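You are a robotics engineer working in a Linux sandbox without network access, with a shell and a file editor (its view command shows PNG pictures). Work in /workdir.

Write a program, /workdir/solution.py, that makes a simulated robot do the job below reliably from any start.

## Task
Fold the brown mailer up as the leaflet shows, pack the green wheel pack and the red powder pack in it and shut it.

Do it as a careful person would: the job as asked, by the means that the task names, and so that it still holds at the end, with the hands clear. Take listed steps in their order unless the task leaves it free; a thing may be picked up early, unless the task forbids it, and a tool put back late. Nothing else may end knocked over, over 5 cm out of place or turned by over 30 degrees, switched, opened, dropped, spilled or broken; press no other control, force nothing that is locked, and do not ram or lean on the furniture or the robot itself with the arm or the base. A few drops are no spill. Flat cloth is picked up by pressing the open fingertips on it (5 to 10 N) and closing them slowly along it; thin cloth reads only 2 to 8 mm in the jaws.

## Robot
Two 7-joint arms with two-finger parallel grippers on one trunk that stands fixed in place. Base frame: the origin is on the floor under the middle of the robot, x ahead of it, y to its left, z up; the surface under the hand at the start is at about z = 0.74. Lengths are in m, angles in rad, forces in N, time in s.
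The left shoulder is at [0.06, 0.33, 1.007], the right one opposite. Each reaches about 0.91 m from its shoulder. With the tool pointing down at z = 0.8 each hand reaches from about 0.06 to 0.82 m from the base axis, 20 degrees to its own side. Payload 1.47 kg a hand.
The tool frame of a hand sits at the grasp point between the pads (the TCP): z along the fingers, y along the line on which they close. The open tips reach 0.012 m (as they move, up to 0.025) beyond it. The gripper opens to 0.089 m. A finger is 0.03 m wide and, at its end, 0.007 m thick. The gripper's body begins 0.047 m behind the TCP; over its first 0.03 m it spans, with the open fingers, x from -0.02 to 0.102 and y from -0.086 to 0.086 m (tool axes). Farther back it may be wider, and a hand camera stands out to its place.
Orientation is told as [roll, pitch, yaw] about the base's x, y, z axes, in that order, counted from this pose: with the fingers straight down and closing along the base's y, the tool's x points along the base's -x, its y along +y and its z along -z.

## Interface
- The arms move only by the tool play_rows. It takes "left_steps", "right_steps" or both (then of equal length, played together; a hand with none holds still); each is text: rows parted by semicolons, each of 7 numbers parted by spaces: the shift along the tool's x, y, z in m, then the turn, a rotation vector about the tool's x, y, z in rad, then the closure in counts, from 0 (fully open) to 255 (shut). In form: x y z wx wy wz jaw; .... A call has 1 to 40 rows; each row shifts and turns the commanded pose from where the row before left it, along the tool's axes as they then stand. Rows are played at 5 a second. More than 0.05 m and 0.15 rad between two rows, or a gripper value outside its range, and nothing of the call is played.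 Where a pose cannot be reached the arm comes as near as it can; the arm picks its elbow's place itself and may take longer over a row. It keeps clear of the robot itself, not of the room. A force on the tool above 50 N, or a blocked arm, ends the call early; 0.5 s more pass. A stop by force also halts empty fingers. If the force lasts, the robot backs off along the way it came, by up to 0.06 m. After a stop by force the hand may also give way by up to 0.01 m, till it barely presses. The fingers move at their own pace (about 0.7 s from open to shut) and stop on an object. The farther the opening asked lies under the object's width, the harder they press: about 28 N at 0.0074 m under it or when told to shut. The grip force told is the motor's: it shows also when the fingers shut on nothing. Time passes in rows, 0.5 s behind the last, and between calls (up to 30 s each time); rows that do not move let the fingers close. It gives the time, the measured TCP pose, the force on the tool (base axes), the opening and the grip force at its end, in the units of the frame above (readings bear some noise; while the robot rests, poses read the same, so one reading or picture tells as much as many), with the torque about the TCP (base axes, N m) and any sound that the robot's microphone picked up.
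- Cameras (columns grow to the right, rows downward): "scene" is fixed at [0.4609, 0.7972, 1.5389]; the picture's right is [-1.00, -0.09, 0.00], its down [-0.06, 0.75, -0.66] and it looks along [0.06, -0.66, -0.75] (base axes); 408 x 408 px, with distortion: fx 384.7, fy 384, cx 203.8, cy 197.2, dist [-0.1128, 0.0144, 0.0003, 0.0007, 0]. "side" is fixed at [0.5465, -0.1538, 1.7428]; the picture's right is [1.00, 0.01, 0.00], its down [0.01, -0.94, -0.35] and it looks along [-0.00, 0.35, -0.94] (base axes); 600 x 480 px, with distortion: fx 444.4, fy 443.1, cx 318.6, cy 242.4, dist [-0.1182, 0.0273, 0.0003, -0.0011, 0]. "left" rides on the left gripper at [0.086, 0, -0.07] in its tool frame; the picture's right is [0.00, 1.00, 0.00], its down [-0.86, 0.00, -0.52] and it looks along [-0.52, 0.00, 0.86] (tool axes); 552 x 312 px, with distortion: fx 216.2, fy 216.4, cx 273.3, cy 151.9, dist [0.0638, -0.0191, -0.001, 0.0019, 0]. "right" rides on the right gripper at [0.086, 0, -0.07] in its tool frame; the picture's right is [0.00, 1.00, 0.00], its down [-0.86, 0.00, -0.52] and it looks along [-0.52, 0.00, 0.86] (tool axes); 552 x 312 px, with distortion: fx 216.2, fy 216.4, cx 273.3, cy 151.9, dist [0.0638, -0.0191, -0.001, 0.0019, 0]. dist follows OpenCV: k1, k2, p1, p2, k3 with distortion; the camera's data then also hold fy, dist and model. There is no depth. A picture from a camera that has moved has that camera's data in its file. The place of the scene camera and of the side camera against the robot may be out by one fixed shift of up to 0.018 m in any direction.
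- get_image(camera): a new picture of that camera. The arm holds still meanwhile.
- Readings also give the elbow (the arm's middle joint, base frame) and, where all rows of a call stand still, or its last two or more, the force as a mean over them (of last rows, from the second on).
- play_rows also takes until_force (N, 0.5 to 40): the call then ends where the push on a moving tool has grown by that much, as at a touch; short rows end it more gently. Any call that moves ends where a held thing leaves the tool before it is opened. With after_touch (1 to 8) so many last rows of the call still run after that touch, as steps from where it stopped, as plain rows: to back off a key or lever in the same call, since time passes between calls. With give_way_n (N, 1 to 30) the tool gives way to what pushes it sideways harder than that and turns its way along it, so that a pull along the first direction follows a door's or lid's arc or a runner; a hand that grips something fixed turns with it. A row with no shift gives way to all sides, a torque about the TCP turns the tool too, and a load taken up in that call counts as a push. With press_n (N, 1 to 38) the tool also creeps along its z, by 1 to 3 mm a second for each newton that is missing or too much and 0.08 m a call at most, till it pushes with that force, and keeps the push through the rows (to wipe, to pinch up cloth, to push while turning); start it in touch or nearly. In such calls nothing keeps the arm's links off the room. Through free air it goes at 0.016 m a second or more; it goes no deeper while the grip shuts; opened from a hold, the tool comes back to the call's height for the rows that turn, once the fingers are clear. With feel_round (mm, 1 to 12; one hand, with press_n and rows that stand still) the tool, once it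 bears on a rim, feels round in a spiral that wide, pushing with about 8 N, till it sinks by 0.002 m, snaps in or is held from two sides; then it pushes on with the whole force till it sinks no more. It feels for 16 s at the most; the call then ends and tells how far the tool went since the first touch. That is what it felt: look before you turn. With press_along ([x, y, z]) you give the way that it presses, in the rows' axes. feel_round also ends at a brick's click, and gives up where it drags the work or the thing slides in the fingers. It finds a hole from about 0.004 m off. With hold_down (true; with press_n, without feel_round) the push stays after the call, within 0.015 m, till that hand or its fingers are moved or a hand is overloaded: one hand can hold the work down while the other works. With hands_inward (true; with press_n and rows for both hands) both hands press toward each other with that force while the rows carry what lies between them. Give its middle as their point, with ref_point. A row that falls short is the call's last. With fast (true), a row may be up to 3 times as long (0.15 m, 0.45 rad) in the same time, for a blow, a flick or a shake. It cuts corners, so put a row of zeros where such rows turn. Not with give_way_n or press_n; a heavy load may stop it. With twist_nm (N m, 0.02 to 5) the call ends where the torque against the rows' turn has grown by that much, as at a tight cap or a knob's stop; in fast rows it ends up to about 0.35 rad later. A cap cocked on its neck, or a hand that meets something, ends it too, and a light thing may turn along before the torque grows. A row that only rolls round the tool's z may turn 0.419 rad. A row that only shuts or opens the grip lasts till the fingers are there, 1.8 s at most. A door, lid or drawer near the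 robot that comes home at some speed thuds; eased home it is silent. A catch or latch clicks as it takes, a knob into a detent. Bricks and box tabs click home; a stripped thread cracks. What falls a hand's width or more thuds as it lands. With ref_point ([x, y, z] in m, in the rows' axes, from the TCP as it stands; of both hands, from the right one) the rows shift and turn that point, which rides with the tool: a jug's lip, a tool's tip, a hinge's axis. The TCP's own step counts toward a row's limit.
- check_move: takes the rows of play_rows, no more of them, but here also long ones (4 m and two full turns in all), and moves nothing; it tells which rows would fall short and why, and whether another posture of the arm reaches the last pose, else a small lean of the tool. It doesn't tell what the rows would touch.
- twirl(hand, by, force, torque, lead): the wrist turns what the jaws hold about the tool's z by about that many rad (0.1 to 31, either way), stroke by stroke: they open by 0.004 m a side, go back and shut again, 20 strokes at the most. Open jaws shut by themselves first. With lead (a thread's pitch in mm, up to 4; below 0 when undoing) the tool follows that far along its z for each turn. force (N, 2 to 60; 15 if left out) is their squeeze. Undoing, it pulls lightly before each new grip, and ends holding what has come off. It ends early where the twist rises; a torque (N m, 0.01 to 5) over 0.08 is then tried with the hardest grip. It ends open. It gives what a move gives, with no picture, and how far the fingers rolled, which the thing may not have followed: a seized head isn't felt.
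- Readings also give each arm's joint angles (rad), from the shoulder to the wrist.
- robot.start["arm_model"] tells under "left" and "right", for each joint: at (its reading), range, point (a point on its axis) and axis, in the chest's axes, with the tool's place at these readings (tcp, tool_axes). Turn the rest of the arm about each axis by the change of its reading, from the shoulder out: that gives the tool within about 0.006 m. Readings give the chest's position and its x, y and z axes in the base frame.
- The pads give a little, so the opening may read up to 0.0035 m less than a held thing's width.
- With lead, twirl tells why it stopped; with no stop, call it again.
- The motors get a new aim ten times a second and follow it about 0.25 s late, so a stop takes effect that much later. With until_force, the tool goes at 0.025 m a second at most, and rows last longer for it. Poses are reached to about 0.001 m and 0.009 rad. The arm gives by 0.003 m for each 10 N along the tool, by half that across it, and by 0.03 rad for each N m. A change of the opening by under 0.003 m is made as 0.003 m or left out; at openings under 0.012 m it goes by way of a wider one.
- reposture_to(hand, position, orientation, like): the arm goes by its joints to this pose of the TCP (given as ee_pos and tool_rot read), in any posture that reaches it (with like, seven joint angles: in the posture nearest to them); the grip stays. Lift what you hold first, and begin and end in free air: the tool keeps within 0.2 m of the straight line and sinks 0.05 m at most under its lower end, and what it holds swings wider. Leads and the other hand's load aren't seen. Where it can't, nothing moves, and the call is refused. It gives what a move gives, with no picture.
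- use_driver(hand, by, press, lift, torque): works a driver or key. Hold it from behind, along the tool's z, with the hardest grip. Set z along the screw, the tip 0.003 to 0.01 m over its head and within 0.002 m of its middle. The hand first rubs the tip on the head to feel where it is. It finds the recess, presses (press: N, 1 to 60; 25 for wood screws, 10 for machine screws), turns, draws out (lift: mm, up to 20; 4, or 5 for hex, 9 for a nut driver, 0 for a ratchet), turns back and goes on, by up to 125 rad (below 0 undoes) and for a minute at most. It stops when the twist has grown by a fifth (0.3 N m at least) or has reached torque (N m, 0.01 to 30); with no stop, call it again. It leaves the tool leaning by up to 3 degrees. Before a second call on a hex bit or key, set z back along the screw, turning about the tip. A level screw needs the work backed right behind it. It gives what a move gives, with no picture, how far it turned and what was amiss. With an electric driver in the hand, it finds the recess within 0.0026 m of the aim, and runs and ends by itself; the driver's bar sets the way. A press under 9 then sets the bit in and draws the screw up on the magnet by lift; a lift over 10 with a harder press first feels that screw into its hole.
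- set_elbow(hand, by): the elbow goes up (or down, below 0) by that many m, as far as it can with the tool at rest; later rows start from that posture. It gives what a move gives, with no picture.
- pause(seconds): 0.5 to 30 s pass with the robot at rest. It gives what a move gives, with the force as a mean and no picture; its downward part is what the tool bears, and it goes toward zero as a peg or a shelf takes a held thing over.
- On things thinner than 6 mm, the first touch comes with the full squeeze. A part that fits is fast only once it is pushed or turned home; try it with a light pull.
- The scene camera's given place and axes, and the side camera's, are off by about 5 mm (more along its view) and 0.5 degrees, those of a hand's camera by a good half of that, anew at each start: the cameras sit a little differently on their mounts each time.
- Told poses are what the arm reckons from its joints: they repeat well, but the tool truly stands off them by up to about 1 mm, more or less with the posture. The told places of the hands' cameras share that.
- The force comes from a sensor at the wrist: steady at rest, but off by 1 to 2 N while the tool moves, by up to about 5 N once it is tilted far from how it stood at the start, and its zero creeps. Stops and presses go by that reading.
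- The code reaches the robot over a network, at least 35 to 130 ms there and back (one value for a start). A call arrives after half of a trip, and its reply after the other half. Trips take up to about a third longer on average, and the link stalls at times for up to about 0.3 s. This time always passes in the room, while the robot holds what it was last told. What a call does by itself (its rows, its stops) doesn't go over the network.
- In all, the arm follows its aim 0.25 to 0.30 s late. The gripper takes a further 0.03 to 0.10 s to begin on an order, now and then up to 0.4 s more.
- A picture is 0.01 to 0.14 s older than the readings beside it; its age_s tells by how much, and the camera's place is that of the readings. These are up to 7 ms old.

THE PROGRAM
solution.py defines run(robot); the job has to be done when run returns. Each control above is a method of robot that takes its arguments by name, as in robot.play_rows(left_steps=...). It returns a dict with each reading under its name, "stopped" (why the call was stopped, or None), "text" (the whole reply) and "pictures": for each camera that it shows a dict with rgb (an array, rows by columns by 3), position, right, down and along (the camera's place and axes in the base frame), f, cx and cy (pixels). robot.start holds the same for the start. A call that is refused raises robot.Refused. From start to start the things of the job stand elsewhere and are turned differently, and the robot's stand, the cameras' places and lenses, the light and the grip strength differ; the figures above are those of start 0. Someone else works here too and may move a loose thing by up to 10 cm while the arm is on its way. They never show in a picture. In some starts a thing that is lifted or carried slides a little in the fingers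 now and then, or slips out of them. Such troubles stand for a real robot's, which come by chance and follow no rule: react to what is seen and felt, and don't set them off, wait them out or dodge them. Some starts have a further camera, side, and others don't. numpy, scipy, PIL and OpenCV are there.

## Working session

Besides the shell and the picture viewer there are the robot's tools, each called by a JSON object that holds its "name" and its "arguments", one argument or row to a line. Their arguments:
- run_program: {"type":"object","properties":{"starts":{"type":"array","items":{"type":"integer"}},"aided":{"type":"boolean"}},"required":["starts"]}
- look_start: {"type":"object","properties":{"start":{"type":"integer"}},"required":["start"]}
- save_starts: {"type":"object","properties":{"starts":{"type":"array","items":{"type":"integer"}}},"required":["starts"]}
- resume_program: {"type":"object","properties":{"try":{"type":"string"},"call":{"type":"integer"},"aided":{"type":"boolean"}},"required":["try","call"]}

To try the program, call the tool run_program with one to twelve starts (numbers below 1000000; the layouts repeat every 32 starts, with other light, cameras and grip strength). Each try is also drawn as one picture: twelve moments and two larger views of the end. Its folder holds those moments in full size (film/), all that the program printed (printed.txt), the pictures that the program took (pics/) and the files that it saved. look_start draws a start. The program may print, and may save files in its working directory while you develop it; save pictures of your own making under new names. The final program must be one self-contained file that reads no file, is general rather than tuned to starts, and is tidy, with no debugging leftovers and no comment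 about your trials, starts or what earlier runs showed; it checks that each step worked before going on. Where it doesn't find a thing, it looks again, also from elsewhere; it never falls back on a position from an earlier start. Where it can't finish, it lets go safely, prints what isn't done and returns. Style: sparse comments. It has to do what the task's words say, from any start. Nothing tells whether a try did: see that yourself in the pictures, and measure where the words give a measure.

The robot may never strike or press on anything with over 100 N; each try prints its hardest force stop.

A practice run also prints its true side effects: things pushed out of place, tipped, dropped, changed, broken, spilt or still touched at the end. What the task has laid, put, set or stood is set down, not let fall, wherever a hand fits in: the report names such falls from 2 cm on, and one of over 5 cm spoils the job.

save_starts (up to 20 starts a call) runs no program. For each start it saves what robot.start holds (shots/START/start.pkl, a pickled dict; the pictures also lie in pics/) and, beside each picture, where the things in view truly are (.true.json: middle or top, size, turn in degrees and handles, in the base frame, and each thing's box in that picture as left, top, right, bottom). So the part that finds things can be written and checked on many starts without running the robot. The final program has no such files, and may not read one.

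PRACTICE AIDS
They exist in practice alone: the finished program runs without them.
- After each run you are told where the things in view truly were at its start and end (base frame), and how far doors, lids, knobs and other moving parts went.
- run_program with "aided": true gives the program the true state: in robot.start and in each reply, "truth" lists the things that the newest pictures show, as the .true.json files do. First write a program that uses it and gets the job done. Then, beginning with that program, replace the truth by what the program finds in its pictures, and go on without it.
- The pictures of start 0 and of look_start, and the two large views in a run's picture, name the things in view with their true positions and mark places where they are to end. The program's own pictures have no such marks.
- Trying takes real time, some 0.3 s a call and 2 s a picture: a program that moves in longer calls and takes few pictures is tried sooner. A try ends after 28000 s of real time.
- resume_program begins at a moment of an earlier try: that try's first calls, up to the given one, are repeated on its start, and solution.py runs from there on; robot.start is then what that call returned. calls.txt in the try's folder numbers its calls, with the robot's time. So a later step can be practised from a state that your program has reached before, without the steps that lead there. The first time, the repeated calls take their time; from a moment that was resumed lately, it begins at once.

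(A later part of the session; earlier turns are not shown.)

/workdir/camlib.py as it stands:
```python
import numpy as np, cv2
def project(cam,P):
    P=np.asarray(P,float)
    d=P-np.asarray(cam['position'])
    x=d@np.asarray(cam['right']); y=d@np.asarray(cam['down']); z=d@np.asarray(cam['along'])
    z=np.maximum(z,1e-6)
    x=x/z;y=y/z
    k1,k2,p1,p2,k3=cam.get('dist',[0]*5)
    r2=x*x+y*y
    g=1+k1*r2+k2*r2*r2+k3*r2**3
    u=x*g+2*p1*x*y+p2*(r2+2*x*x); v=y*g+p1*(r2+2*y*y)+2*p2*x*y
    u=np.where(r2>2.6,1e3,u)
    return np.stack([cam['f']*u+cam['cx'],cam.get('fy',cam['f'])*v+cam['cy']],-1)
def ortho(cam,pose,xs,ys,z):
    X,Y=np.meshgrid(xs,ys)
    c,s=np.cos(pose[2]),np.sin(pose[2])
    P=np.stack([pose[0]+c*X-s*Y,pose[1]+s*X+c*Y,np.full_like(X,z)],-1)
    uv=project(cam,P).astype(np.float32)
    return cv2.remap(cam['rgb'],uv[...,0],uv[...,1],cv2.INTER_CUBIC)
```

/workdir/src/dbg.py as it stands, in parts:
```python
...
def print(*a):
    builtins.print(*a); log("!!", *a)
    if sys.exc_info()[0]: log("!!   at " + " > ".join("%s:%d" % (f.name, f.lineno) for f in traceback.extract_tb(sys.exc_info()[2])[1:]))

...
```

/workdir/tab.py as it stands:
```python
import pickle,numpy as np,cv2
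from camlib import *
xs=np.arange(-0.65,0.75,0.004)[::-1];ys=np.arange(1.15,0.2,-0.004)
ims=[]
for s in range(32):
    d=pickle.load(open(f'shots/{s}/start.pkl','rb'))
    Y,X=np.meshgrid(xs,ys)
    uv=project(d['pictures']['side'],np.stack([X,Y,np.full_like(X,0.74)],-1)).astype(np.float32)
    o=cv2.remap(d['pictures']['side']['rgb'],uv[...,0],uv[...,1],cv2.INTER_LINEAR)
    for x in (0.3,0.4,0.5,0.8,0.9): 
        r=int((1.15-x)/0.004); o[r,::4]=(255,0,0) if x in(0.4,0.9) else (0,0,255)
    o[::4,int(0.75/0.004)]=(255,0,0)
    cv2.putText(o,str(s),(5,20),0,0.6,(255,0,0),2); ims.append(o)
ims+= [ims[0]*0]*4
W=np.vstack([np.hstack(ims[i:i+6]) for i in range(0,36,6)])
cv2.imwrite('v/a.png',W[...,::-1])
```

```bash
cd /workdir && sed -n '/== 8/,/!!/p' runs/066_start2/log.txt | cut -c1-260; echo; sed -n '1,/!!/p' runs/066_start1/log.txt | cut -c1-240
```

```text
== 8 roll the right side c178 t421 g[-392.5  125.    10. ] y-50 r[308.7  91.1   9. ] y31
   . c179 t424 n2 l[131.4 -21.9 176.7] F[-0.   0.3 -0.5] r[131.  -19.4 189.5] F[0.2 0.1 0.1] E-309 J58 | e(-1.9 0.4 -0.2) B73 lfe84 lbe82 rfe87 rbe86 ro40
 L23 c181 t424 lr ag0.92/291 at(485 1 -87) e(-1.6 -1.0 0.1) | F75 B72/73
   . c182 t426 n1 l[270.8 -22.4 162.9] F[-0.3  0.4 -0.5] r[130.6 -19.  189.5] F[0.1 0.1 0. ] E-309 J58 | e(-1.6 -1.1 0.2) F75 B73 rfe87 rbe86 ro40
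   . c184 t434 n3 l[81.4  2.6 20.8] F[-0.1  0.9 -0.4] w29.9 r[130.6 -18.9 189.6] F[ 0.1 -0.  -0.1] E-309 J58 | e(-1.6 -1.2 0.1) F75 B73 lfe84 lbe82 rfe87
   . c185 t436 n4 l[81.3  2.6 20.3] F[-0.   0.8 -0.5] w3.3 r[130.6 -19.  189.5] F[ 0.2 -0.  -0.1] E-309 J58 | e(-0.9 -0.9 0.2) F74 B73 lfe87 lbe87 rfe87
   . c186 t439 n10 l[78.9  1.6 10.8] F[ 0.3 -2.5  8.8] w3.3 r[130.6 -19.2 189.6] F[ 0.   0.1 -0.1] E-309 J58 | e(-1.6 -2.2 -0.1) F79 B85 lfe90 lbe90
 L24 c187 t439 r ag0.93/128 at(487 1 -87) e(-2.0 -0.2 0.2) | F80/79 B84/85 lfe85/90 lbe85/90
   . c188 t440 n1 l[78.1 -0.1 10.5] F[ 0.8 -4.2 12.5] w2.9 r[130.9 -21.8 189.7] F[ 0.1 -0.1 -0.1] E-309 J58 | e(-2.0 -0.2 0.2) F80 B86 lfe90 lbe90
 L25 c189 t440 r ag0.96/131 at(487 1 -87) e(-2.3 0.1 0.2) | F80/80 B85/86 lfe85/90 lbe85/90
   . c190 t441 n1 l[77.3 -0.6  9.7] F[ 1.1 -4.  12.9] w3.3 r[270.2 -20.2 169.8] F[-0.1 -0.1  0. ] E-321 J56 | e(-2.3 -0.1 0.3) F80 B86 lfe90 lbe90 rfe87 rbe85
   . c192 t451 n17 l[77.5  0.1  8.6] F[ 0.2 -2.   9.3] w3.3 r[124.8 -11.  108.5] F[0.8 0.2 0. ] w66.0 E-304 J33 | e(-2.3 0.7 1.2) F82 B88 lfe90 lbe90 rfe90 ro90 rt5 ri4
   . c193 t459 n36 l[78.6  0.7  7.5] F[ 0.7 -0.8  7.2] w2.9 r[ 80.2 -11.   13.7] F[0.8 1.9 2.3] w11.7 E-265 J22 | e(-1.2 -1.1 0.6) F83 B89 lfe90 lbe90 rfe90 rbe90 ro90 rt69 ri109
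   . c194 t461 n3 l[78.3  0.5  7.4] F[ 0.2 -1.3  7.6] w2.9 r[ 81.  -10.9  13.9] F[-1.1  2.4  1.8] w10.3 E-263 J23 | e(-1.6 -1.1 0.6) F83 B89 lfe90 lbe90 rfe90 rbe90 ro90 rt70 ri110
   . c195 t462 n3 l[78.3  0.5  7.4] F[-0.1 -1.3  7.2] w2.9 r[ 81.3 -11.   13.8] F[2.  1.5 3.2] w9.7 E-259 J24 | e(-1.6 -1.1 0.6) F83 B89 lfe90 lbe90 rfe90 rbe90 ro90 rt72 ri108
   . c196 t463 n3 l[78.4  0.5  7.3] F[ 0.3 -1.3  7.3] w2.9 r[ 80.6 -11.5  13.2] F[ 0.2 -0.2 -0.1] w35.6 E-259 J24 | e(-1.6 -1.1 0.6) F83 B89 lfe90 lbe90 rfe89 rbe89 ro90 rt67 ri106
   . c197 t466 n4 l[78.1  0.7  7.1] F[-0.5 -0.9  6.6] w3.3 r[ 80.2 -11.9  72.4] F[ 0.5 -0.2  0.2] E-278 J34 | e(-2.4 -1.6 0.3) F83 B89 lfe90 lbe90 rfe87 rbe86 ro50 rt47 ri69
   . c198 t468 n1 STOP l[78.3  0.6  7. ] F[ 0.1  0.8 -0.1] w3.3 r[ 76.7 -11.5  69.9] F[ 0.7 -1.1  2.7] E-276 J33 | e(-2.1 -1.8 0.1) F84 B89 lfe90 lbe90 rfe92 rbe86 ro53 rt47 ri71
   . c199 t470 n2 l[78.1  0.9  7. ] F[ 0.3  0.9 -0.9] w2.9 r[270.2 -20.6 169.7] F[ 0.1 -0.  -0.1] E-337 J47 | e(-1.8 -1.9 0.2) F84 B89 lfe90 lbe90 rfe87 rbe86 ri62
   . c201 t477 n1 l[77.8  0.8  7.2] F[-0.1  0.3 -0.7] w2.9 r[130.4 -19.7 189.4] F[ 0.4  0.1 -0.1] E-309 J58 | e(-2.1 -1.7 0.3) F84 B89 lfe90 lbe90 ri62
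   . c202 t479 n4 l[ 79.2 -17.7  93. ] F[ 0.2  0.8 -0.6] w24.0 r[129.8 -19.8 189.3] F[ 0.3 -0.  -0.1] E-309 J58 | e(-1.4 -1.7 0.3) F78 B78 lfe84 lbe83 rt42 ri62
   . c203 t482 n2 l[268.9 -19.9 171.5] F[-0.2  0.5 -0.2] r[129.8 -19.9 189.3] F[ 0.3 -0.1 -0.2] E-309 J58 | e(-1.4 -1.8 0.3) F78 B79 rfe87 rbe86 ro51 rt42 ri62
   . c205 t490 n1 l[130.8 -19.4 190.1] F[-0.5  0.9 -0.7] r[129.8 -19.9 189.3] F[ 0.3 -0.  -0.1] E-309 J58 | e(-1.4 -1.8 0.4) B79 lfe84 lbe83 rfe87 rbe86 ro51 rt42 ri62
 L26 c207 t490 lr ag0.82/230 at(487 1 -87) e(-1.4 -1.2 0.3) | F80 B77/79 ro52/51 rt80/42 ri100/62
!! Could not roll the right side: the right outer stands at 52 degrees.

== 0 set the blank out c0 t0 g[588. 316.  10.] y48 r[ 618. -249.    9.] y-30
   . c3 t15 n1 l[-540.2  179.8  229.9] F[0.2 0.2 0. ] r[539.8 -99.7 230. ] F[-0.3  0.2  0. ] E-282 J69 | e(-630.8 -20.4 -40.1) 
   . c6 t18 n1 l[-84.4 161.9 170.3] F[-0.1  0.4 -0.4] r[-96.5 -52.5 170.7] F[-0.2  0.4  0. ] E-264 J65 | e(-2.5 -2.0 0.1) 
   . c9 t20 n1 l[-84.6 162.1 169.8] F[-0.2  0.4 -0.2] r[-96.6 -52.  170.7] F[-0.3  0.1 -0.1] E-273 J65 | e(-2.5 -2.0 0.1) 
   . c12 t23 n1 l[-84.5 162.  200.3] F[ 0.2  0.2 -0.1] r[-96.2 -52.2 200.3] F[-0.3  0.1  0. ] E-287 J69 | e(-2.5 -2.0 0.1) 
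 P c4 g e(1 2 0) s617 true(588 316 750 y48 t0)
 P c5 r e(3 2 0) s722 true(618 -249 749 y-30 t0)
 P c11 r e(-28 -4 81) s77 true(618 -249 749 y-30 t0)
 P c14 r e(-0 -3 0) s586 true(618 -249 749 y-30 t0)
 S c14 0.96/266 0.99/268 1.00/245 0.98/251 0.96/234 0.96/187 0.88/166 0.91/150 | e(0.9 0.0 0.3)  | g[158.3 252.7  10. ] y8 r[-185.2 -196.9    9. ] y-70
 L0 c18 t40 lr ag0.99/507 at(631 21 40) e(0.7 -0.3 0.3) | 
 P c20 g e(2 3 0) s496 true(588 316 750 y48 t0)
   . c22 t56 n1 l[-164.4  254.3   62.4] F[-0.3  0.1  0.7] w80.1 r[-107.8  -61.9  189.8] F[-0.1  0.3 -0.3] E-265 J67 | e(0.7 -0.3 0.3) 
 P c23 g e(-2 -2 0) s2517 true(588 316 750 y48 t0)
   . c24 t59 n1 l[-157.8  252.8   42. ] F[-0.3  0.2  0.3] w80.1 r[-107.6  -61.9  189.8] F[-0.2  0.4 -0.2] E-265 J67 | e(0.7 -0.4 0.2) 
   . c25 t60 n1 l[-157.4  253.4   14.1] F[-0.2  0.2  0.5] w80.1 r[-107.7  -61.9  189.8] F[-0.1  0.3 -0.1] E-265 J67 | e(0.7 -0.4 0.2) 
   . c26 t62 n3 l[-155.2  253.2    5.8] F[0.  0.1 0.5] w47.3 r[-107.7  -61.9  189.8] F[-0.1  0.3 -0.2] E-265 J67 | e(0.7 -0.4 0.2) 
   . c27 t64 n2 l[-200.7  299.9   20.3] F[-0.1 -0.1  0.1] w47.3 r[-107.7  -61.9  189.8] F[-0.1  0.3 -0.2] E-265 J67 | e(0.6 -0.2 0.3) 
   . c28 t65 n1 l[-200.8  299.7   16. ] F[-0.4  0.   0.3] w47.3 r[-107.7  -61.9  189.8] F[-0.1  0.3 -0.1] E-265 J67 | e(0.6 -0.2 0.3) 
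   . c29 t66 n1 STOP l[-200.8  299.8    5.7] F[-0.6  0.   0.8] w47.3 r[-107.7  -61.9  189.8] F[-0.1  0.3 -0.2] E-265 J67 | e(0.6 -0.2 0.3) 
   . c30 t68 n3 l[-201.5  299.9    8.5] F[-0.3  0.1  0.4] w58.0 r[-107.7  -61.9  189.8] F[-0.1  0.3 -0.2] E-265 J67 | e(0.6 -0.2 0.3) 
   . c31 t69 n1 l[-201.2  300.3  138.3] F[-0.3  0.3  0. ] w58.0 r[-107.6  -61.9  189.7] F[-0.1  0.5 -0.2] E-265 J67 | e(0.6 -0.2 0.3) 
 P c33 r e(4 1 1) s618 true(618 -249 749 y-30 t0)
   . c35 t83 n1 l[-201.5  300.   138.6] F[-0.3  0.   0.2] w58.0 r[-181.5 -200.5   62.6] F[ 0.3  0.7 -0.8] w80.1 E-306 J68 | e(0.6 -0.2 0.3) 
 P c36 r e(-1 0 1) s2219 true(618 -249 749 y-30 t0)
   . c37 t84 n1 l[-201.5  300.   138.7] F[-0.3  0.   0.4] w58.0 r[-184.6 -197.8   43.6] F[ 0.1  0.4 -0.3] w80.1 E-307 J65 | e(0.6 -0.2 0.3) 
   . c38 t86 n1 l[-201.5  300.   138.7] F[-0.2 -0.1  0.4] w58.0 r[-184.9 -198.    14.5] F[ 0.   0.6 -0.5] w80.1 E-305 J62 | e(0.6 -0.2 0.3) 
   . c39 t88 n3 l[-201.5  300.   138.7] F[-0.3  0.   0.3] w58.0 r[-185.7 -195.9    6.3] F[ 0.2  0.7 -0.5] w42.0 E-306 J62 | e(0.6 -0.2 0.3) 
   . c40 t90 n2 l[-201.5  300.   138.7] F[-0.3 -0.1  0.3] w58.0 r[-193.8 -256.3   21.5] F[ 0.1  0.9 -0.9] w42.0 E-324 J69 | e(0.7 -0.4 0.2) 
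   . c41 t90 n1 l[-201.5  300.   138.6] F[-0.2 -0.1  0.3] w58.0 r[-194.2 -256.5   16.9] F[ 0.2  0.7 -0.9] w42.0 E-324 J69 | e(0.7 -0.4 0.2) 
   . c42 t92 n1 STOP l[-201.5  300.   138.7] F[-0.4 -0.   0.3] w58.0 r[-193.6 -256.6    6.3] F[ 0.1  0.4 -0.1] w42.0 E-324 J68 | e(0.7 -0.4 0.2) 
   . c43 t94 n3 l[-201.5  300.   138.7] F[-0.2 -0.1  0.4] w58.0 r[-193.4 -257.1    8. ] F[-0.   0.6 -0.6] w52.0 E-324 J68 | e(0.7 -0.4 0.2) 
   . c44 t95 n1 l[-201.5  300.   138.7] F[-0.2 -0.1  0.4] w58.0 r[-194.4 -256.8  138.3] F[ 0.1  0.7 -0.5] w52.0 E-326 J83 | e(0.7 -0.4 0.2) 
 L1 c48 t98 lr ag0.84/222 at(631 21 40) e(0.9 0.6 0.4) | 
   . c49 t100 n2 l[-92.9 226.9   6.2] F[-0.  -0.3  0.1] r[-150.2  -67.3    6.1] F[ 0.2  0.5 -0.3] E-258 J38 | e(0.9 0.6 0.4) 
   . c50 t102 n1 STOP l[-92.8 226.7   0.7] F[-0.4 -0.2  0.4] r[-150.5  -67.2    6.1] F[-0.1  0.6 -0.3] E-258 J38 | e(0.9 0.6 0.4) 
   . c51 t103 n1 STOP l[-92.8 226.7   0.7] F[-0.4 -0.2  0.5] r[-150.3  -67.3    0.2] F[0.1 0.4 0.2] E-257 J37 | e(0.9 0.6 0.4) 
   . c52 t109 n25 l[-149.8   84.     3.6] F[-0.5  3.   6.8] r[-219.2   92.4    3. ] F[ 0.1 -2.5  7.5] E-241 J29 | e(65.9 -4.5 42.6) 
   . c53 t111 n2 l[-156.    82.1  149.9] F[-0.4 -0.2  0. ] r[-227.    94.6  150.1] F[ 0.1  0.4 -0.4] E-307 J53 | e(66.5 -3.9 42.7) 
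 L2 c57 t117 lr ag0.90/367 at(579 -18 -2) e(0.6 0.4 0.1) | 
 L3 c61 t123 lr ag0.80/217 at(577 -18 -2) e(-0.6 0.6 0.1) | 
   . c62 t126 n2 l[-93.2 226.6   7.2] F[-0.1 -0.1  0.1] r[-151.5  -67.3    6.1] F[-0.4  0.3 -0.2] E-269 J29 | e(-0.6 0.6 0.1) 
   . c63 t127 n1 STOP l[-93.2 226.8   0.8] F[0.  0.1 0.5] r[-151.4  -67.3    6.1] F[-0.4  0.4 -0.3] E-269 J29 | e(-0.6 0.6 0.1) 
   . c64 t129 n1 STOP l[-93.3 226.8   0.8] F[0.1 0.1 0.2] r[-151.5  -67.4    0.3] F[-0.4  0.6 -0.1] E-267 J28 | e(-0.6 0.6 0.1) 
   . c65 t135 n25 l[-125.3  179.4    0.9] F[0.  0.6 2. ] r[-182.3  -20.6    2.5] F[ 0.6 -0.7  4.2] E-250 J29 | e(26.4 4.9 16.5) 
   . c66 t138 n2 l[-131.9  182.6  148.3] F[-0.1  0.2  0. ] r[-190.5  -24.4  150. ] F[-0.4  0.4 -0.6] E-300 J53 | e(28.3 5.3 16.3) 
 L4 c70 t144 lr ag0.84/384 at(550 -22 -18) e(0.5 0.2 0.3) | 
 L5 c74 t151 lr ag0.83/174 at(549 -23 -18) e(0.3 -0.9 0.0) | 
   . c75 t152 n2 l[141.5  76.2   6.1] F[ 0.1 -0.1  0.1] r[142.8 -76.    6.1] F[-0.6  0.2 -0.2] E-264 J50 | e(0.3 -0.9 0.0) 
   . c76 t154 n1 STOP l[142.   76.1   0.6] F[-0.2 -0.   0.2] r[142.4 -76.2   6. ] F[-0.8  0.3 -0.3] E-264 J49 | e(0.3 -0.9 0.0) 
   . c77 t156 n1 STOP l[142.   76.1   0.6] F[-0.1  0.   0.1] r[142.1 -75.9  -0. ] F[-0.4  0.3  0.2] E-264 J49 | e(0.3 -0.9 0.0) 
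  >> c78 ['stopped in row 25 (right hand): the force on the tool passed its limit at 50 N (the readings are from after the stop); the commanded pose is now the measured on']
   . c78 t162 n25 STOP l[ 48.9 153.    3.4] F[0.1 0.5 1.3] r[ -97.5 -154.9    0.3] F[0.1 0.9 1.5] E-274 J25 | e(37.1 12.6 50.2) 
!! Could not set the blank out: the arm was stopped (stopped in row 25 (right hand): the force on the tool passed its limit at 50 N (the readings are from after the stop); the commanded pose is now the measured one).
```

```bash
cd /workdir && for d in runs/060_start20 runs/061_start* runs/062_start2 runs/066_start1 runs/066_start2; do echo "## $d"; awk '/== .*roll the right/{p=1} /== .*raise the left/{p=0} p' $d/log.txt | grep -E "w[23]\.[0-9] |w29|w30" | awk '{print}' | sed -E 's/ r\[[^|]*(w[0-9.]+)? E[^|]*\|/ |/; s/ l[fb]e[0-9]+//g; s/ r[fb]e[0-9]+//g' | cut -c1-150 | head -${N:-11}; done 2>/dev/null | head -120
```

```text
## runs/060_start20
   . c180 t437 n3 l[81.3  1.7 16.9] F[-0.1 -0.2  0.4] w30.0 r[131.9 -22.3 177.6] F[ 0.5 -0.2  0.3] | e(0.6 -0.1 0.4) F79 B74 lo24
   . c181 t438 n4 l[81.4  1.6 17.3] F[ 0.1 -0.2 -0.1] w3.2 r[131.9 -22.3 177.6] F[ 0.4 -0.3  0.3] | e(0.1 -0.0 0.6) F78 B73 lo29
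   . c182 t441 n10 l[79.8  2.4  8.4] F[ 0.2 -1.9  6.4] w2.7 r[132.  -22.4 177.7] F[ 0.3 -0.   0.1] | e(0.1 -1.9 0.4) F87 B86 lo29
   . c184 t442 n1 l[79.  -0.2  8.2] F[ 0.7 -1.1  5.2] w2.7 r[272.2 -22.1 162.6] F[ 0.4  0.2 -0.1] | e(-0.7 0.3 -0.0) F87 B86 lo29
   . c186 t453 n17 l[78.9  0.5  7.5] F[ 0.4 -1.4  6.4] w3.2 r[124.  -11.3 108.3] F[ 0.9 -0.2  0. ] w65.9 | e(-0.6 0.9 0.4) F88 B87 lo29 ro89 rt5 ri4
   . c187 t460 n36 l[79.2  0.5  7.2] F[ 0.6 -0.8  5.8] w3.2 r[ 78.8 -10.4  16.5] F[ 0.1 -0.5  7.4] w11.5 | e(0.4 -0.7 0.0) F88 B87 lo29 ro90 rt70 ri10
   . c188 t462 n3 l[79.2  0.5  7.2] F[ 0.3 -0.3  5.1] w3.2 r[ 79.1 -10.4  16.7] F[-0.6 -1.5  7.9] w10.7 | e(0.4 -0.7 0.0) F88 B87 lo29 ro90 rt70 ri109
   . c189 t463 n3 l[79.1  0.5  7.2] F[ 0.1 -0.4  5. ] w3.2 r[ 80.2 -10.4  16.2] F[ 1.1 -1.4  8.6] w9.2 | e(-0.0 -0.7 -0.1) F88 B87 lo28 ro90 rt76 ri10
   . c190 t465 n3 l[79.1  0.5  7.1] F[ 0.1 -0.3  5.2] w3.2 r[ 80.5 -11.6  13.7] F[ 0.2 -0.2  0.2] w35.7 | e(-0.0 -0.7 -0.1) F88 B87 lo28 ro90 rt76 ri1
   . c191 t467 n4 l[79.2  0.5  7.1] F[ 0.1 -0.3  5.2] w3.2 r[ 80.  -12.4  72.2] F[ 0.3 -0.3  0.4] | e(-0.1 -0.6 -0.1) F88 lo28 ro90 rt77 ri102
   . c192 t470 n1 STOP l[79.6  0.4  7.1] F[ 1.  -0.6  1. ] w3.2 r[ 79.5 -11.6  68.6] F[ 0.9 -0.9  2. ] | e(0.4 -0.6 -0.0) F88 lo28 ro90 rt84 ri95
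## runs/061_start0
## runs/061_start1
## runs/061_start2
   . c186 t428 n3 l[81.5  2.  19. ] F[-0.1  0.5 -0.7] w29.9 r[130.2 -18.8 190.7] F[ 0.2 -0.   0.1] | e(-1.8 -0.9 0.2) F78 B70
   . c187 t430 n4 l[80.7  1.7 20.8] F[-0.8  0.1  1.7] w3.3 r[130.2 -18.9 190.7] F[ 0.2 -0.1  0.1] | e(-1.3 0.1 1.0) F78 B70
   . c188 t432 n10 l[79.   2.6 11.1] F[-0.1 -2.3 10.3] w3.3 r[130.2 -19.  190.8] F[ 0.1 -0.  -0.1] | e(-1.6 -1.9 0.5) F86 B83
   . c189 t433 n1 l[79.   2.4  7.7] F[-0.9 -2.6  9.8] w3.3 r[130.3 -19.1 190.8] F[ 0.3 -0.2  0. ] | e(-1.6 -1.9 0.5) F90 B87
   . c191 t435 n1 l[78.8 -1.   7.4] F[-0.5 -2.5  9.9] w3.3 r[270.6 -20.7 169.8] F[ 0.2 -0.1 -0.1] | e(-1.7 0.4 -0.3) F91 B87
   . c193 t445 n17 l[79.3 -0.7  6.3] F[-0.6 -0.6  6.9] w3.3 r[124.1 -10.4 107.5] F[0.7 0.2 0. ] w66.0 | e(-1.1 1.2 0.4) F92 B89 ro89 rt5 ri4
   . c194 t453 n36 l[80.  -0.5  6.4] F[-0.3 -0.3  8.2] w3.3 r[ 80.1 -12.1  12.3] F[-2.1  0.3  0. ] w10.8 | e(-0.3 0.0 -0.2) F91 B88 ro90 rt66 ri113
   . c195 t454 n3 l[79.7 -0.5  6.4] F[-0.9 -0.7  7.6] w3.3 r[ 80.9 -12.1  12.5] F[-2.2  0.7  0.1] w9.9 | e(-1.0 0.1 -0.2) F91 B88 ro90 rt66 ri114
   . c196 t456 n3 l[79.8 -0.4  6.4] F[-0.4 -0.1  7.6] w3.3 r[ 81.1 -11.7  12.7] F[ 2.5 -1.4  0.3] w9.7 | e(-0.8 -0.3 -0.3) F91 B88 ro90 rt67 ri113
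   . c197 t457 n3 l[79.8 -0.4  6.4] F[-0.6 -0.4  7.6] w3.3 r[ 80.4 -11.4  14.1] F[-0.4  0.  -0.1] w35.6 | e(-0.8 -0.5 -0.3) F91 B88 ro89 rt60 ri105
   . c198 t460 n4 l[79.6 -0.4  6.1] F[-0.9 -0.4  6.8] w3.3 r[ 80.  -12.3  73.1] F[ 0.5 -0.3  0.1] | e(-1.2 -0.7 -0.5) F92 B89 ro50 rt41 ri74
## runs/061_start3
   . c186 t437 n3 l[82.   2.2 18.1] F[-0.3 -0.6  0. ] w30.0 r[129.3 -19.7 189.5] F[0.1 0.3 0.1] | e(0.2 -0.2 -0.1) F78 B72
   . c187 t438 n4 l[82.   2.  18.6] F[-0.5 -0.8  0. ] w3.3 r[129.3 -19.7 189.5] F[0.2 0.3 0.1] | e(0.6 -0.1 0.0) F78 B72
   . c188 t441 n10 l[79.2  2.1 10.1] F[ 1.1 -3.  10.2] w3.3 r[129.3 -19.9 189.6] F[0.3 0.4 0.3] | e(-0.5 -1.2 -0.1) F85 B83
   . c189 t441 n1 l[79.4  2.2  8.2] F[ 0.2 -3.   8.6] w3.3 r[129.3 -19.9 189.6] F[0.2 0.5 0.1] | e(-0.5 -1.2 -0.1) F87 B86
   . c191 t443 n1 l[79.6  0.5  7.7] F[ 1.1 -2.4  7.9] w3.3 r[269.7 -20.4 169.7] F[0.5 0.3 0.1] | e(-0.1 -0.1 -0.5) F88 B87
   . c193 t454 n17 l[79.5  0.6  6.1] F[ 0.2 -0.7  5.6] w3.3 r[124.5 -10.6 108.1] F[ 0.7  0.7 -0.1] w65.9 | e(-0.2 1.2 0.5) F90 B88 ro88 rt5 ri4
   . c194 t461 n36 l[79.6  0.7  5.8] F[-0.2 -0.5  5.1] w3.3 r[ 79.  -11.5  15.7] F[-2.  -0.1  5.9] w12.6 | e(-0.4 0.7 -0.2) F90 B88 ro90 rt70 ri107
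   . c195 t463 n3 l[79.5  0.7  5.8] F[-0.3 -0.5  5.7] w3.3 r[ 79.7 -11.5  15.7] F[-1.6  0.8  3.3] w10.7 | e(-0.6 0.8 -0.1) F90 B88 ro90 rt69 ri109
   . c196 t464 n3 l[79.6  0.5  5.8] F[-0.2 -0.6  5.8] w3.0 r[ 80.6 -11.5  15.4] F[ 1.3 -0.7  6.5] w9.2 | e(-0.6 0.8 -0.1) F90 B88 ro90 rt72 ri108
   . c197 t466 n3 l[79.6  0.6  5.8] F[-0.4 -0.4  5.1] w3.0 r[ 80.3 -12.5  14.1] F[0.3 0.4 0.1] w35.5 | e(-0.6 0.8 -0.1) F90 B89 ro90 rt75 ri104
   . c198 t469 n4 l[79.6  0.5  5.8] F[-0.5 -0.7  5. ] w3.0 r[ 79.8 -11.8  72.5] F[0.3 0.6 0.4] | e(-0.6 0.8 -0.1) F90 B89 ro90 rt76 ri103
## runs/061_start5
   . c198 t461 n3 l[81.1  2.4 19.4] F[-1.   0.5 -0.5] w30.0 r[129.5 -19.  190. ] F[0.6 0.2 0.7] | e(0.0 -0.6 0.6) F77 B73
   . c199 t462 n4 l[81.3  2.4 20.1] F[-0.6  0.5 -0.2] w3.1 r[129.5 -19.2 190. ] F[ 0.5 -0.   0.7] | e(-0.8 -0.5 0.7) F77 B73
   . c200 t465 n10 l[79.6  2.1  8.7] F[-0.4 -2.2  8.3] w3.1 r[129.5 -19.4 190.1] F[ 0.6 -0.2  0.6] | e(-0.8 -1.5 0.4) F87 B87
   . c202 t466 n1 l[79.5  0.8  8.3] F[-0.1 -1.8  7.5] w3.1 r[269.8 -20.4 170.2] F[1.1 0.1 0.5] | e(-0.9 -0.4 0.2) F88 B87
   . c204 t478 n17 l[79.5  1.2  7.3] F[-0.6 -0.6  6. ] w3.1 r[124.7 -10.7 108.4] F[1.1 0.5 0.6] w66.0 | e(-0.8 0.5 0.7) F88 B88 ro88 rt5 ri4
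   . c205 t486 n36 l[80.2  1.5  7.3] F[-0.7  0.5  5.1] w3.1 r[ 78.3 -11.1  16.7] F[-1.7 -0.9  7.6] w12.7 | e(-0.2 -1.4 -0.1) F89 B89 ro90 rt70 ri107
   . c206 t487 n3 l[80.3  1.5  7.2] F[-0.8  0.6  4.6] w3.1 r[ 79.1 -11.1  16.6] F[-0.5 -0.4  8.7] w10.8 | e(-0.0 -1.4 -0.1) F89 B89 ro90 rt69 ri110
   . c207 t488 n3 l[80.2  1.5  7.1] F[-0.7  0.8  4.8] w3.1 r[ 79.8 -11.   16.4] F[ 0.3 -1.5  8.1] w9.1 | e(-0.2 -1.4 -0.1) F89 B89 ro90 rt72 ri108
   . c208 t490 n3 l[80.2  1.5  7.1] F[-0.5  0.1  5.6] w3.1 r[ 80.7 -12.   13.9] F[0.6 0.1 0.9] w35.5 | e(-0.2 -1.4 -0.1) F89 B89 ro90 rt75 ri104
   . c209 t493 n4 l[80.2  1.5  7. ] F[-0.8  0.6  4.7] w3.1 r[ 80.  -12.1  72.7] F[0.6 0.3 0.4] | e(-0.0 -1.3 -0.3) F89 B89 ro90 rt76 ri103
   . c210 t495 n1 STOP l[80.4  1.2  7. ] F[-0.9  0.2 -0.3] w2.9 r[ 79.5 -11.6  68.6] F[ 0.1 -0.4  2.7] | e(0.1 -1.3 -0.3) F89 B89 ro90 rt84 ri95
## runs/061_start6
   . c158 t379 n3 l[80.7  1.8 18.6] F[-0.3  0.3  0.2] w30.0 r[129.  -19.1 189.5] F[0.  0.1 0.1] | e(0.8 -0.2 0.1) F79 B70
   . c159 t381 n4 l[81.1  2.1 19.1] F[-0.2  0.6  0. ] w3.2 r[128.9 -19.1 189.7] F[0.  0.1 0.1] | e(-0.2 -0.2 0.1) F79 B70
   . c160 t383 n10 l[79.2  3.  10.1] F[-0.  -3.2 10.1] w3.2 r[129.  -19.3 189.8] F[ 0.1  0.1 -0.2] | e(-0.6 -2.1 0.1) F86 B82
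   . c161 t384 n1 l[79.3  3.   7.4] F[ 0.  -2.5  9.1] w3.2 r[129.  -19.3 189.8] F[-0.1  0.   0.2] | e(-0.6 -2.1 0.1) F90 B85
   . c163 t386 n1 l[80.1 -0.7  7.3] F[ 0.4 -2.5  9.3] w3.2 r[270.5 -19.6 170.2] F[ 0.1 -0.1  0. ] | e(0.1 1.0 -0.4) F90 B86
   . c165 t397 n17 l[80.2 -0.3  6.1] F[-0.5 -0.9  7.1] w3.2 r[125.  -10.8 108.5] F[0.7 0.5 0.3] w66.0 | e(-0.2 1.8 0.6) F91 B86 ro88 rt5 ri4
   . c166 t406 n36 l[80.4 -0.3  5.6] F[-0.9  0.4  5.2] w3.2 r[ 78.5 -11.1  16.3] F[-0.9 -0.9  7. ] w12.8 | e(0.1 0.7 -0.2) F91 B87 ro90 rt70 ri106
   . c167 t407 n3 l[80.4 -0.4  5.6] F[-1.   1.1  4.1] w3.2 r[ 79.7 -11.1  16.6] F[-0.2  0.   7.5] w10.8 | e(0.1 0.7 -0.2) F91 B87 ro90 rt69 ri110
   . c168 t408 n3 l[80.4 -0.4  5.6] F[-0.9  1.1  4.5] w3.2 r[ 80.3 -11.1  16.3] F[ 0.3 -0.7  8.4] w9.6 | e(0.1 0.7 -0.2) F91 B87 ro90 rt70 ri110
   . c169 t410 n3 l[80.4 -0.4  5.6] F[-0.7  0.6  5.3] w3.2 r[ 80.2 -11.4  13.5] F[ 0.   0.1 -0.1] w35.6 | e(0.1 0.8 -0.2) F91 B87 ro90 rt70 ri109
   . c170 t412 n4 l[80.1 -0.6  5.8] F[-0.5  0.2  5.4] w3.2 r[ 79.8 -11.9  72.7] F[ 0.   0.2 -0.3] | e(0.1 0.9 -0.2) F91 B87 ro90 rt70 ri109
## runs/062_start2
   . c242 t561 n3 l[80.4  2.1 22.2] F[-0.7  0.1 -0.9] w29.9 r[130.9 -19.3 189.7] F[ 0.4  0.1 -0.3] | e(-1.3 -0.4 0.4) F76 B66
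   . c243 t563 n4 l[80.9  1.5 23.1] F[-0.7  0.7  0.7] w3.3 r[130.9 -19.2 189.9] F[ 0.4 -0.  -0.2] | e(-1.6 0.6 1.3) F76 B66
   . c244 t566 n10 l[79.1  2.  12.9] F[-0.5 -2.5 11.1] w3.3 r[130.8 -19.6 190. ] F[ 0.2 -0.  -0.3] | e(-2.3 -1.4 1.3) F84 B79
   . c246 t566 n1 l[79.  -1.3 12.7] F[-0.4 -3.5 12.9] w3.3 r[131.1 -18.1 190. ] F[ 0.4 -0.2 -0.3] | e(-2.1 0.2 -0.0) F84 B79
   . c248 t569 n1 l[78.8 -0.8 12.2] F[-0.7 -2.9 11.6] w3.3 r[269.5 -20.9 170.1] F[ 0.3 -0.1 -0.3] | e(-2.2 0.2 0.0) F85 B80
   . c250 t579 n17 l[79.1 -0.6 11.6] F[-0.8 -1.4  9.5] w3.5 r[124.5 -11.7 108.2] F[ 1.  -0.4  0.1] w66.0 | e(-2.3 1.3 1.2) F86 B81 ro89 rt5 ri4
   . c251 t587 n36 l[79.5 -0.5 10.9] F[-0.5 -0.7  8.2] w3.3 r[ 80.5 -11.5  12.9] F[ 0.7  1.1 -0.2] w11.2 | e(-1.5 0.1 0.6) F86 B81 ro90 rt62 ri116
   . c252 t588 n3 l[79.4 -0.6 10.9] F[-0.7 -0.8  8.6] w3.3 r[ 81.1 -11.5  13.1] F[ 0.6  2.4 -0.3] w10.3 | e(-1.5 0.1 0.6) F86 B82 ro90 rt62 ri118
   . c253 t589 n3 l[79.5 -0.6 10.9] F[-0.8 -0.7  8.3] w3.3 r[ 81.6 -11.8  13.5] F[ 2.3  1.6 -0.3] w9.2 | e(-1.3 0.1 0.5) F86 B82 ro90 rt63 ri116
   . c254 t590 n3 l[79.5 -0.5 10.8] F[-0.7 -0.8  7.8] w3.3 r[ 80.3 -12.4  13.8] F[-0.3 -0.2 -0.1] w36.3 | e(-1.3 0.1 0.4) F86 B82 ro89 rt57 ri108
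   . c255 t593 n4 l[79.  -0.4 10.6] F[-1.5 -0.4  7.3] w3.3 r[ 80.  -11.9  73. ] F[ 0.6 -0.3  0. ] | e(-2.2 -0.9 -0.2) F87 B82 ro50 rt39 ri77
## runs/066_start1
   . c225 t520 n3 l[80.7  1.8 18.3] F[ 0.6 -0.1  0.1] w29.9 | e(-0.3 0.7 0.1) F77 B74
   . c226 t521 n4 l[80.9  2.2 18.9] F[ 0.4 -0.4  1.1] w3.2 | e(-0.6 -0.2 -0.2) F77 B74
   . c227 t524 n10 l[79.   2.5 10.2] F[ 1.2 -3.   9. ] w3.2 | e(-0.5 -0.9 -0.0) F84 B85
   . c229 t525 n1 l[80.4  1.1  8.4] F[ 0.3 -2.   8.1] w2.7 | e(0.1 0.5 0.1) F86 B87
   . c231 t527 n1 l[79.7  0.7  7.6] F[ 0.3 -2.1  6.9] w3.2 | e(-0.1 0.8 -0.0) F87 B88
   . c233 t538 n17 l[80.1  0.8  6.8] F[ 0.1 -1.1  5.6] w3.2 | e(-0.3 1.4 0.8) F88 B89 ro88 rt5 ri4
   . c234 t546 n36 l[80.2  0.8  6.4] F[ 0.2 -0.8  5.2] w2.7 | e(-0.2 0.4 0.0) F88 B89 ro90 rt70 ri106
   . c235 t547 n3 l[80.2  0.8  6.4] F[-0.1 -0.8  4.9] w3.2 | e(-0.2 0.4 0.0) F88 B89 ro90 rt70 ri109
   . c236 t549 n3 l[80.1  0.8  6.4] F[-0.6 -0.5  4.5] w3.2 | e(-0.4 0.4 -0.0) F88 B89 ro90 rt76 ri104
   . c237 t551 n3 l[80.1  0.8  6.3] F[-0.5 -0.5  4.7] w3.2 | e(-0.4 0.4 -0.0) F88 B90 ro90 rt76 ri103
   . c238 t553 n4 l[80.1  0.8  6.3] F[-0.1 -0.8  5. ] w3.2 | e(-0.4 0.4 -0.0) F88 B90 ro90 rt77 ri102
## runs/066_start2
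   . c184 t434 n3 l[81.4  2.6 20.8] F[-0.1  0.9 -0.4] w29.9 | e(-1.6 -1.2 0.1) F75 B73
   . c185 t436 n4 l[81.3  2.6 20.3] F[-0.   0.8 -0.5] w3.3 | e(-0.9 -0.9 0.2) F74 B73
   . c186 t439 n10 l[78.9  1.6 10.8] F[ 0.3 -2.5  8.8] w3.3 | e(-1.6 -2.2 -0.1) F79 B85
   . c188 t440 n1 l[78.1 -0.1 10.5] F[ 0.8 -4.2 12.5] w2.9 | e(-2.0 -0.2 0.2) F80 B86
   . c190 t441 n1 l[77.3 -0.6  9.7] F[ 1.1 -4.  12.9] w3.3 | e(-2.3 -0.1 0.3) F80 B86
   . c192 t451 n17 l[77.5  0.1  8.6] F[ 0.2 -2.   9.3] w3.3 | e(-2.3 0.7 1.2) F82 B88 ro90 rt5 ri4
   . c193 t459 n36 l[78.6  0.7  7.5] F[ 0.7 -0.8  7.2] w2.9 | e(-1.2 -1.1 0.6) F83 B89 ro90 rt69 ri109
   . c194 t461 n3 l[78.3  0.5  7.4] F[ 0.2 -1.3  7.6] w2.9 | e(-1.6 -1.1 0.6) F83 B89 ro90 rt70 ri110
   . c195 t462 n3 l[78.3  0.5  7.4] F[-0.1 -1.3  7.2] w2.9 | e(-1.6 -1.1 0.6) F83 B89 ro90 rt72 ri108
   . c196 t463 n3 l[78.4  0.5  7.3] F[ 0.3 -1.3  7.3] w2.9 | e(-1.6 -1.1 0.6) F83 B89 ro90 rt67 ri106
   . c197 t466 n4 l[78.1  0.7  7.1] F[-0.5 -0.9  6.6] w3.3 | e(-2.4 -1.6 0.3) F83 B89 ro50 rt47 ri69
```

View /workdir/runs/066_start0/film.png

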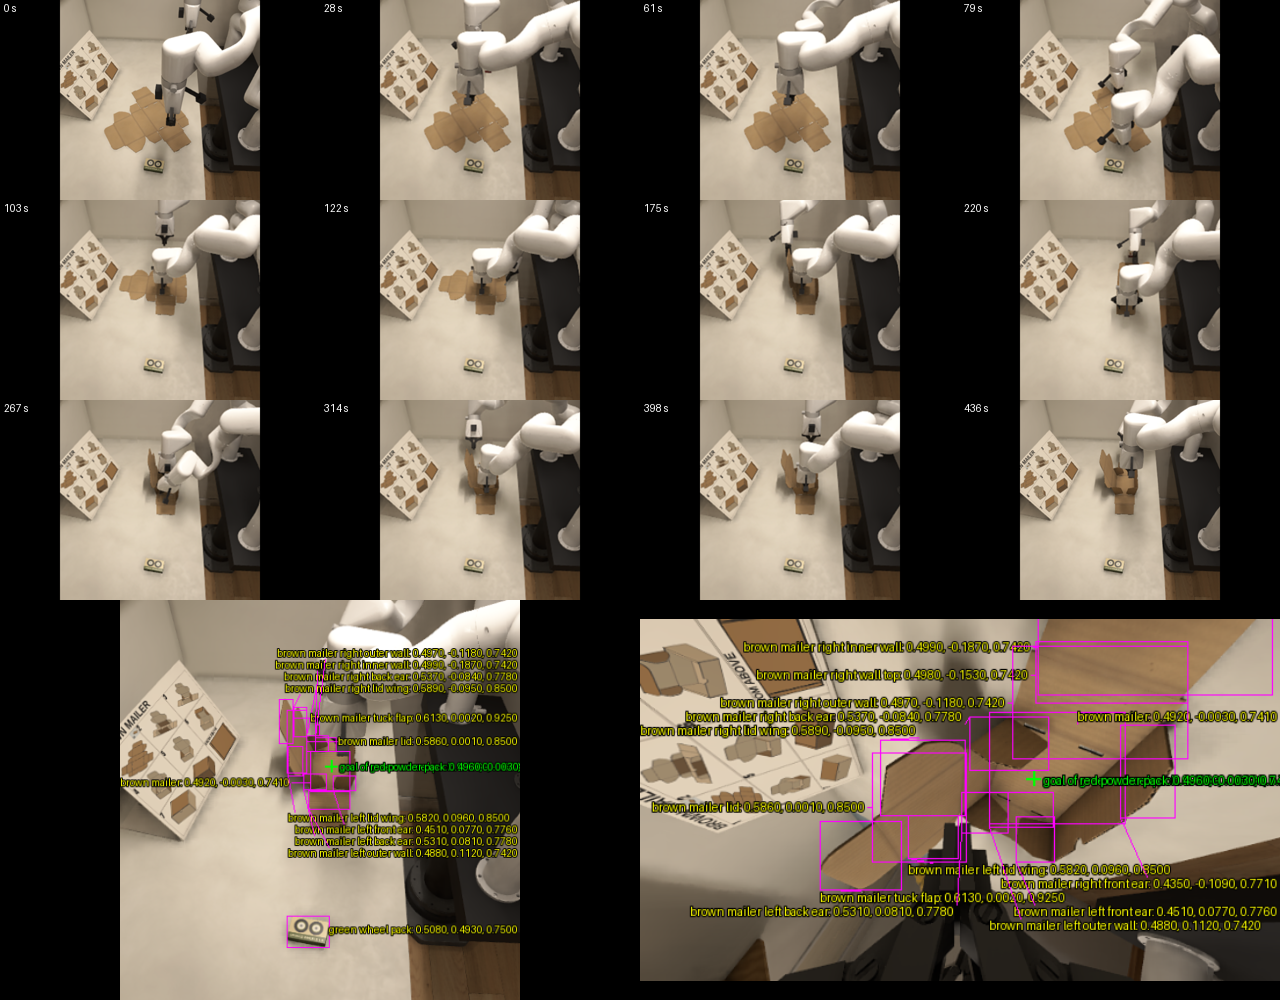

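```bash
cd /workdir && cat ak.py t16.py; ls shots | head -40 | tr '\n' ' '; ls runs/066_start0 runs/066_start0/film; grep -n "wall" vt.py tab.py | head
```

```text
# offline arm model
import pickle
from collections import defaultdict
for f in ('a_base','b_arms','c_model','d_vision','e_paths','f_job'): exec(open(f'/workdir/src/{f}.py').read())
np.set_printoptions(precision=0,suppress=True,linewidth=200)
S=pickle.load(open('/workdir/runs/062_start2/job0.pkl','rb'))['start']
C=Chain(S,'right')
def world(p,box): return Pose(box.o+box.R@p.p,box.R@p.R,p.gap)
def dense(poses,n=4):
    out=[]
    for a,b in zip(poses,poses[1:]):
        t=np.degrees(rotvec(a.R.T@b.R)); m=max(n,int(norm(b.p-a.p)/10),int(norm(t)/2))
        out.append([Pose(a.p+(b.p-a.p)*i/m,a.R@rot(t,i/m),b.gap) for i in range(1,m+1)])
    return out
def follow(q,poses,box):
    res=[]
    for seg in dense([world(p,box) for p in poses]):
        for p in seg: q,e=C.inverse(p,q)
        res.append(q)
    return res
def elbow(q): return C.forward(q)[2][3]
if __name__=='__main__':
    box=Place(487,-2,-86); start=ear_pose(1,72,0,14)
    P=[shifted(start,(60,0,110)),shifted(start,(60,0,60)),start]+[ear_pose(1,72,a) for a in list(steps(0,6,144))+list(steps(134,-12,74))]
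    q,_=C.posture(world(P[0],box)); print(np.degrees(q),elbow(q))
    for k,q in enumerate(follow(q,P,box)):
        if k%3==0 or k>25: print(k,np.degrees(q),elbow(q))
from ak import *
def start_q(pose,box,j3,wrists=(-2,0,2)):
    q,_=C.posture(world(pose,box),wrists)
    for _ in range(30):
        q=q.copy(); q[2]+=np.clip(np.radians(j3)-q[2],-.1,.1); q,e=C.inverse(world(pose,box),q)
    return q
def report(name,P,box,j3=0,wrists=(-2,0,2)):
    q=start_q(P[0],box,j3,wrists); Q=np.degrees([q]+follow(q,P,box)); E=np.array([elbow(np.radians(q)) for q in Q])
    print('%-14s j3=%3d  minJ6 %4.0f  J5 %4.0f..%4.0f J3 %4.0f..%4.0f elbow y %4.0f..%4.0f'%(name,j3,Q[:,5].min(),Q[:,4].min(),Q[:,4].max(),Q[:,2].min(),Q[:,2].max(),E[:,1].min(),E[:,1].max()))
if __name__=='__main__':
    box=Place(484,0,-88)
    for end in (1,-1):
        start=ear_pose(end,74,0,14); P=[shifted(start,(60,0,110)),shifted(start,(60,0,60)),start]+[ear_pose(end,74,a) for a in list(steps(0,6,144))+list(steps(134,-12,74))]
        for j3 in (0,-30,30,60) if end>0 else (0,): report('ear%d'%end,P,box,j3)
    report('front',[pad(-Y,(40,-125,110),6),pad(-Y,(28,-117,0),6)]+[front_pose(a) for a in list(steps(30,3,135))+list(steps(130,-10,70))]+[pad(-Y,(58,-88,100),15),REST],box)
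    report('back',[tip((130,180,120),wing_tool(10))]+[back_pose(WING_EDGE,a,14,8,0) for a in list(steps(8,4,128))+list(steps(128,-8,56))],box)
    report('flap',[pad(X,(225,0,130),6),pad(X,(214,-14,0),6)]+[flap_pose(a) for a in steps(15,3,93)]+[pad(X,(250,0,150),10),REST],box)
    report('roll',[lead(225,150,8,66,-22),lead(225,56,8,66,-22)]+[upright_pose(a) for a in steps(30,4,90)]+[roll_pose(a) for a in steps(5,5,180)],box,0,(-2.5,))
    report('pinch ears',[shifted(ears_pose(150,21,0),140*X),ears_pose(90,21,0),ears_pose(20,21,0),ears_pose(6,9,0)],box,0,(-2.5,))
    pk=PACKS['right']; report('put',[put_pose(pk,100,0,260),put_pose(pk,105,0),put_pose(pk,16,0)],box,0,(-2.5,))
    st=wing_pose(0,14); report('wing',[REST,shifted(st,(90,-50,50)),shifted(st,(60,0,30)),st]+[wing_pose(a) for a in list(steps(0,6,156))+list(steps(146,-12,74))],box)
    report('pinch',[REST,shifted(pinch_pose(100,24,-85),(110,0,40)),pinch_pose(100,24,-85),pinch_pose(48,0)],box)
    for n,h in (('mid',HOLD_MIDDLE),('wall',HOLD_WALL),('tray',HOLD_TRAY)): report('hold '+n,[tip((h.point[0]/2+45,h.point[1],150),h.R),tip(h.point,h.R)],CLOSING if n=='tray' else box)
0 1 10 11 12 13 14 15 16 17 18 19 2 20 21 22 23 24 25 26 27 28 29 3 30 31 4 5 6 7 8 9 runs/066_start0:
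calls.txt
film
film.png
job0.pkl
job1.pkl
job2.pkl
job3.pkl
job4.pkl
job5.pkl
log.txt
looks.pkl
pics
printed.txt
solution.py
views.pkl

runs/066_start0/film:
00_0s.png
01_28s.png
02_61s.png
03_79s.png
04_103s.png
05_122s.png
06_175s.png
07_220s.png
08_267s.png
09_314s.png
10_398s.png
11_436s.png
```

```bash
cd /workdir && grep -n "138\b" runs/066_start0/calls.txt | head -3 | cut -c1-400; ls runs/066_start0/pics | tail -5; cat runs/066_start0/pics/$(ls runs/066_start0/pics | grep scene.json | tail -1) | head -50 | tr -d '\n ' | cut -c1-900; python3 - <<'E'
from PIL import Image
import glob
f=sorted(glob.glob('/workdir/runs/066_start0/pics/*scene.png'))[-1]; print(f)
a=Image.open(f).resize((1020,1020),Image.LANCZOS); a.save('/workdir/v/a.png')
E
```

```text
138:138 336.9 s play_rows
201_right.png
210_right.json
210_right.png
221_scene.json
221_scene.png
{"position":[0.4609,0.7972,1.5389],"right":[-0.9963,-0.0861,0.0],"down":[-0.0647,0.7489,-0.6595],"along":[0.0568,-0.6571,-0.7517],"f":384.7,"cx":203.8,"cy":197.2,"fy":384.0,"dist":[-0.1128,0.0144,0.0003,0.0007,0],"model":"radial","age_s":0.065}
/workdir/runs/066_start0/pics/221_scene.png
```

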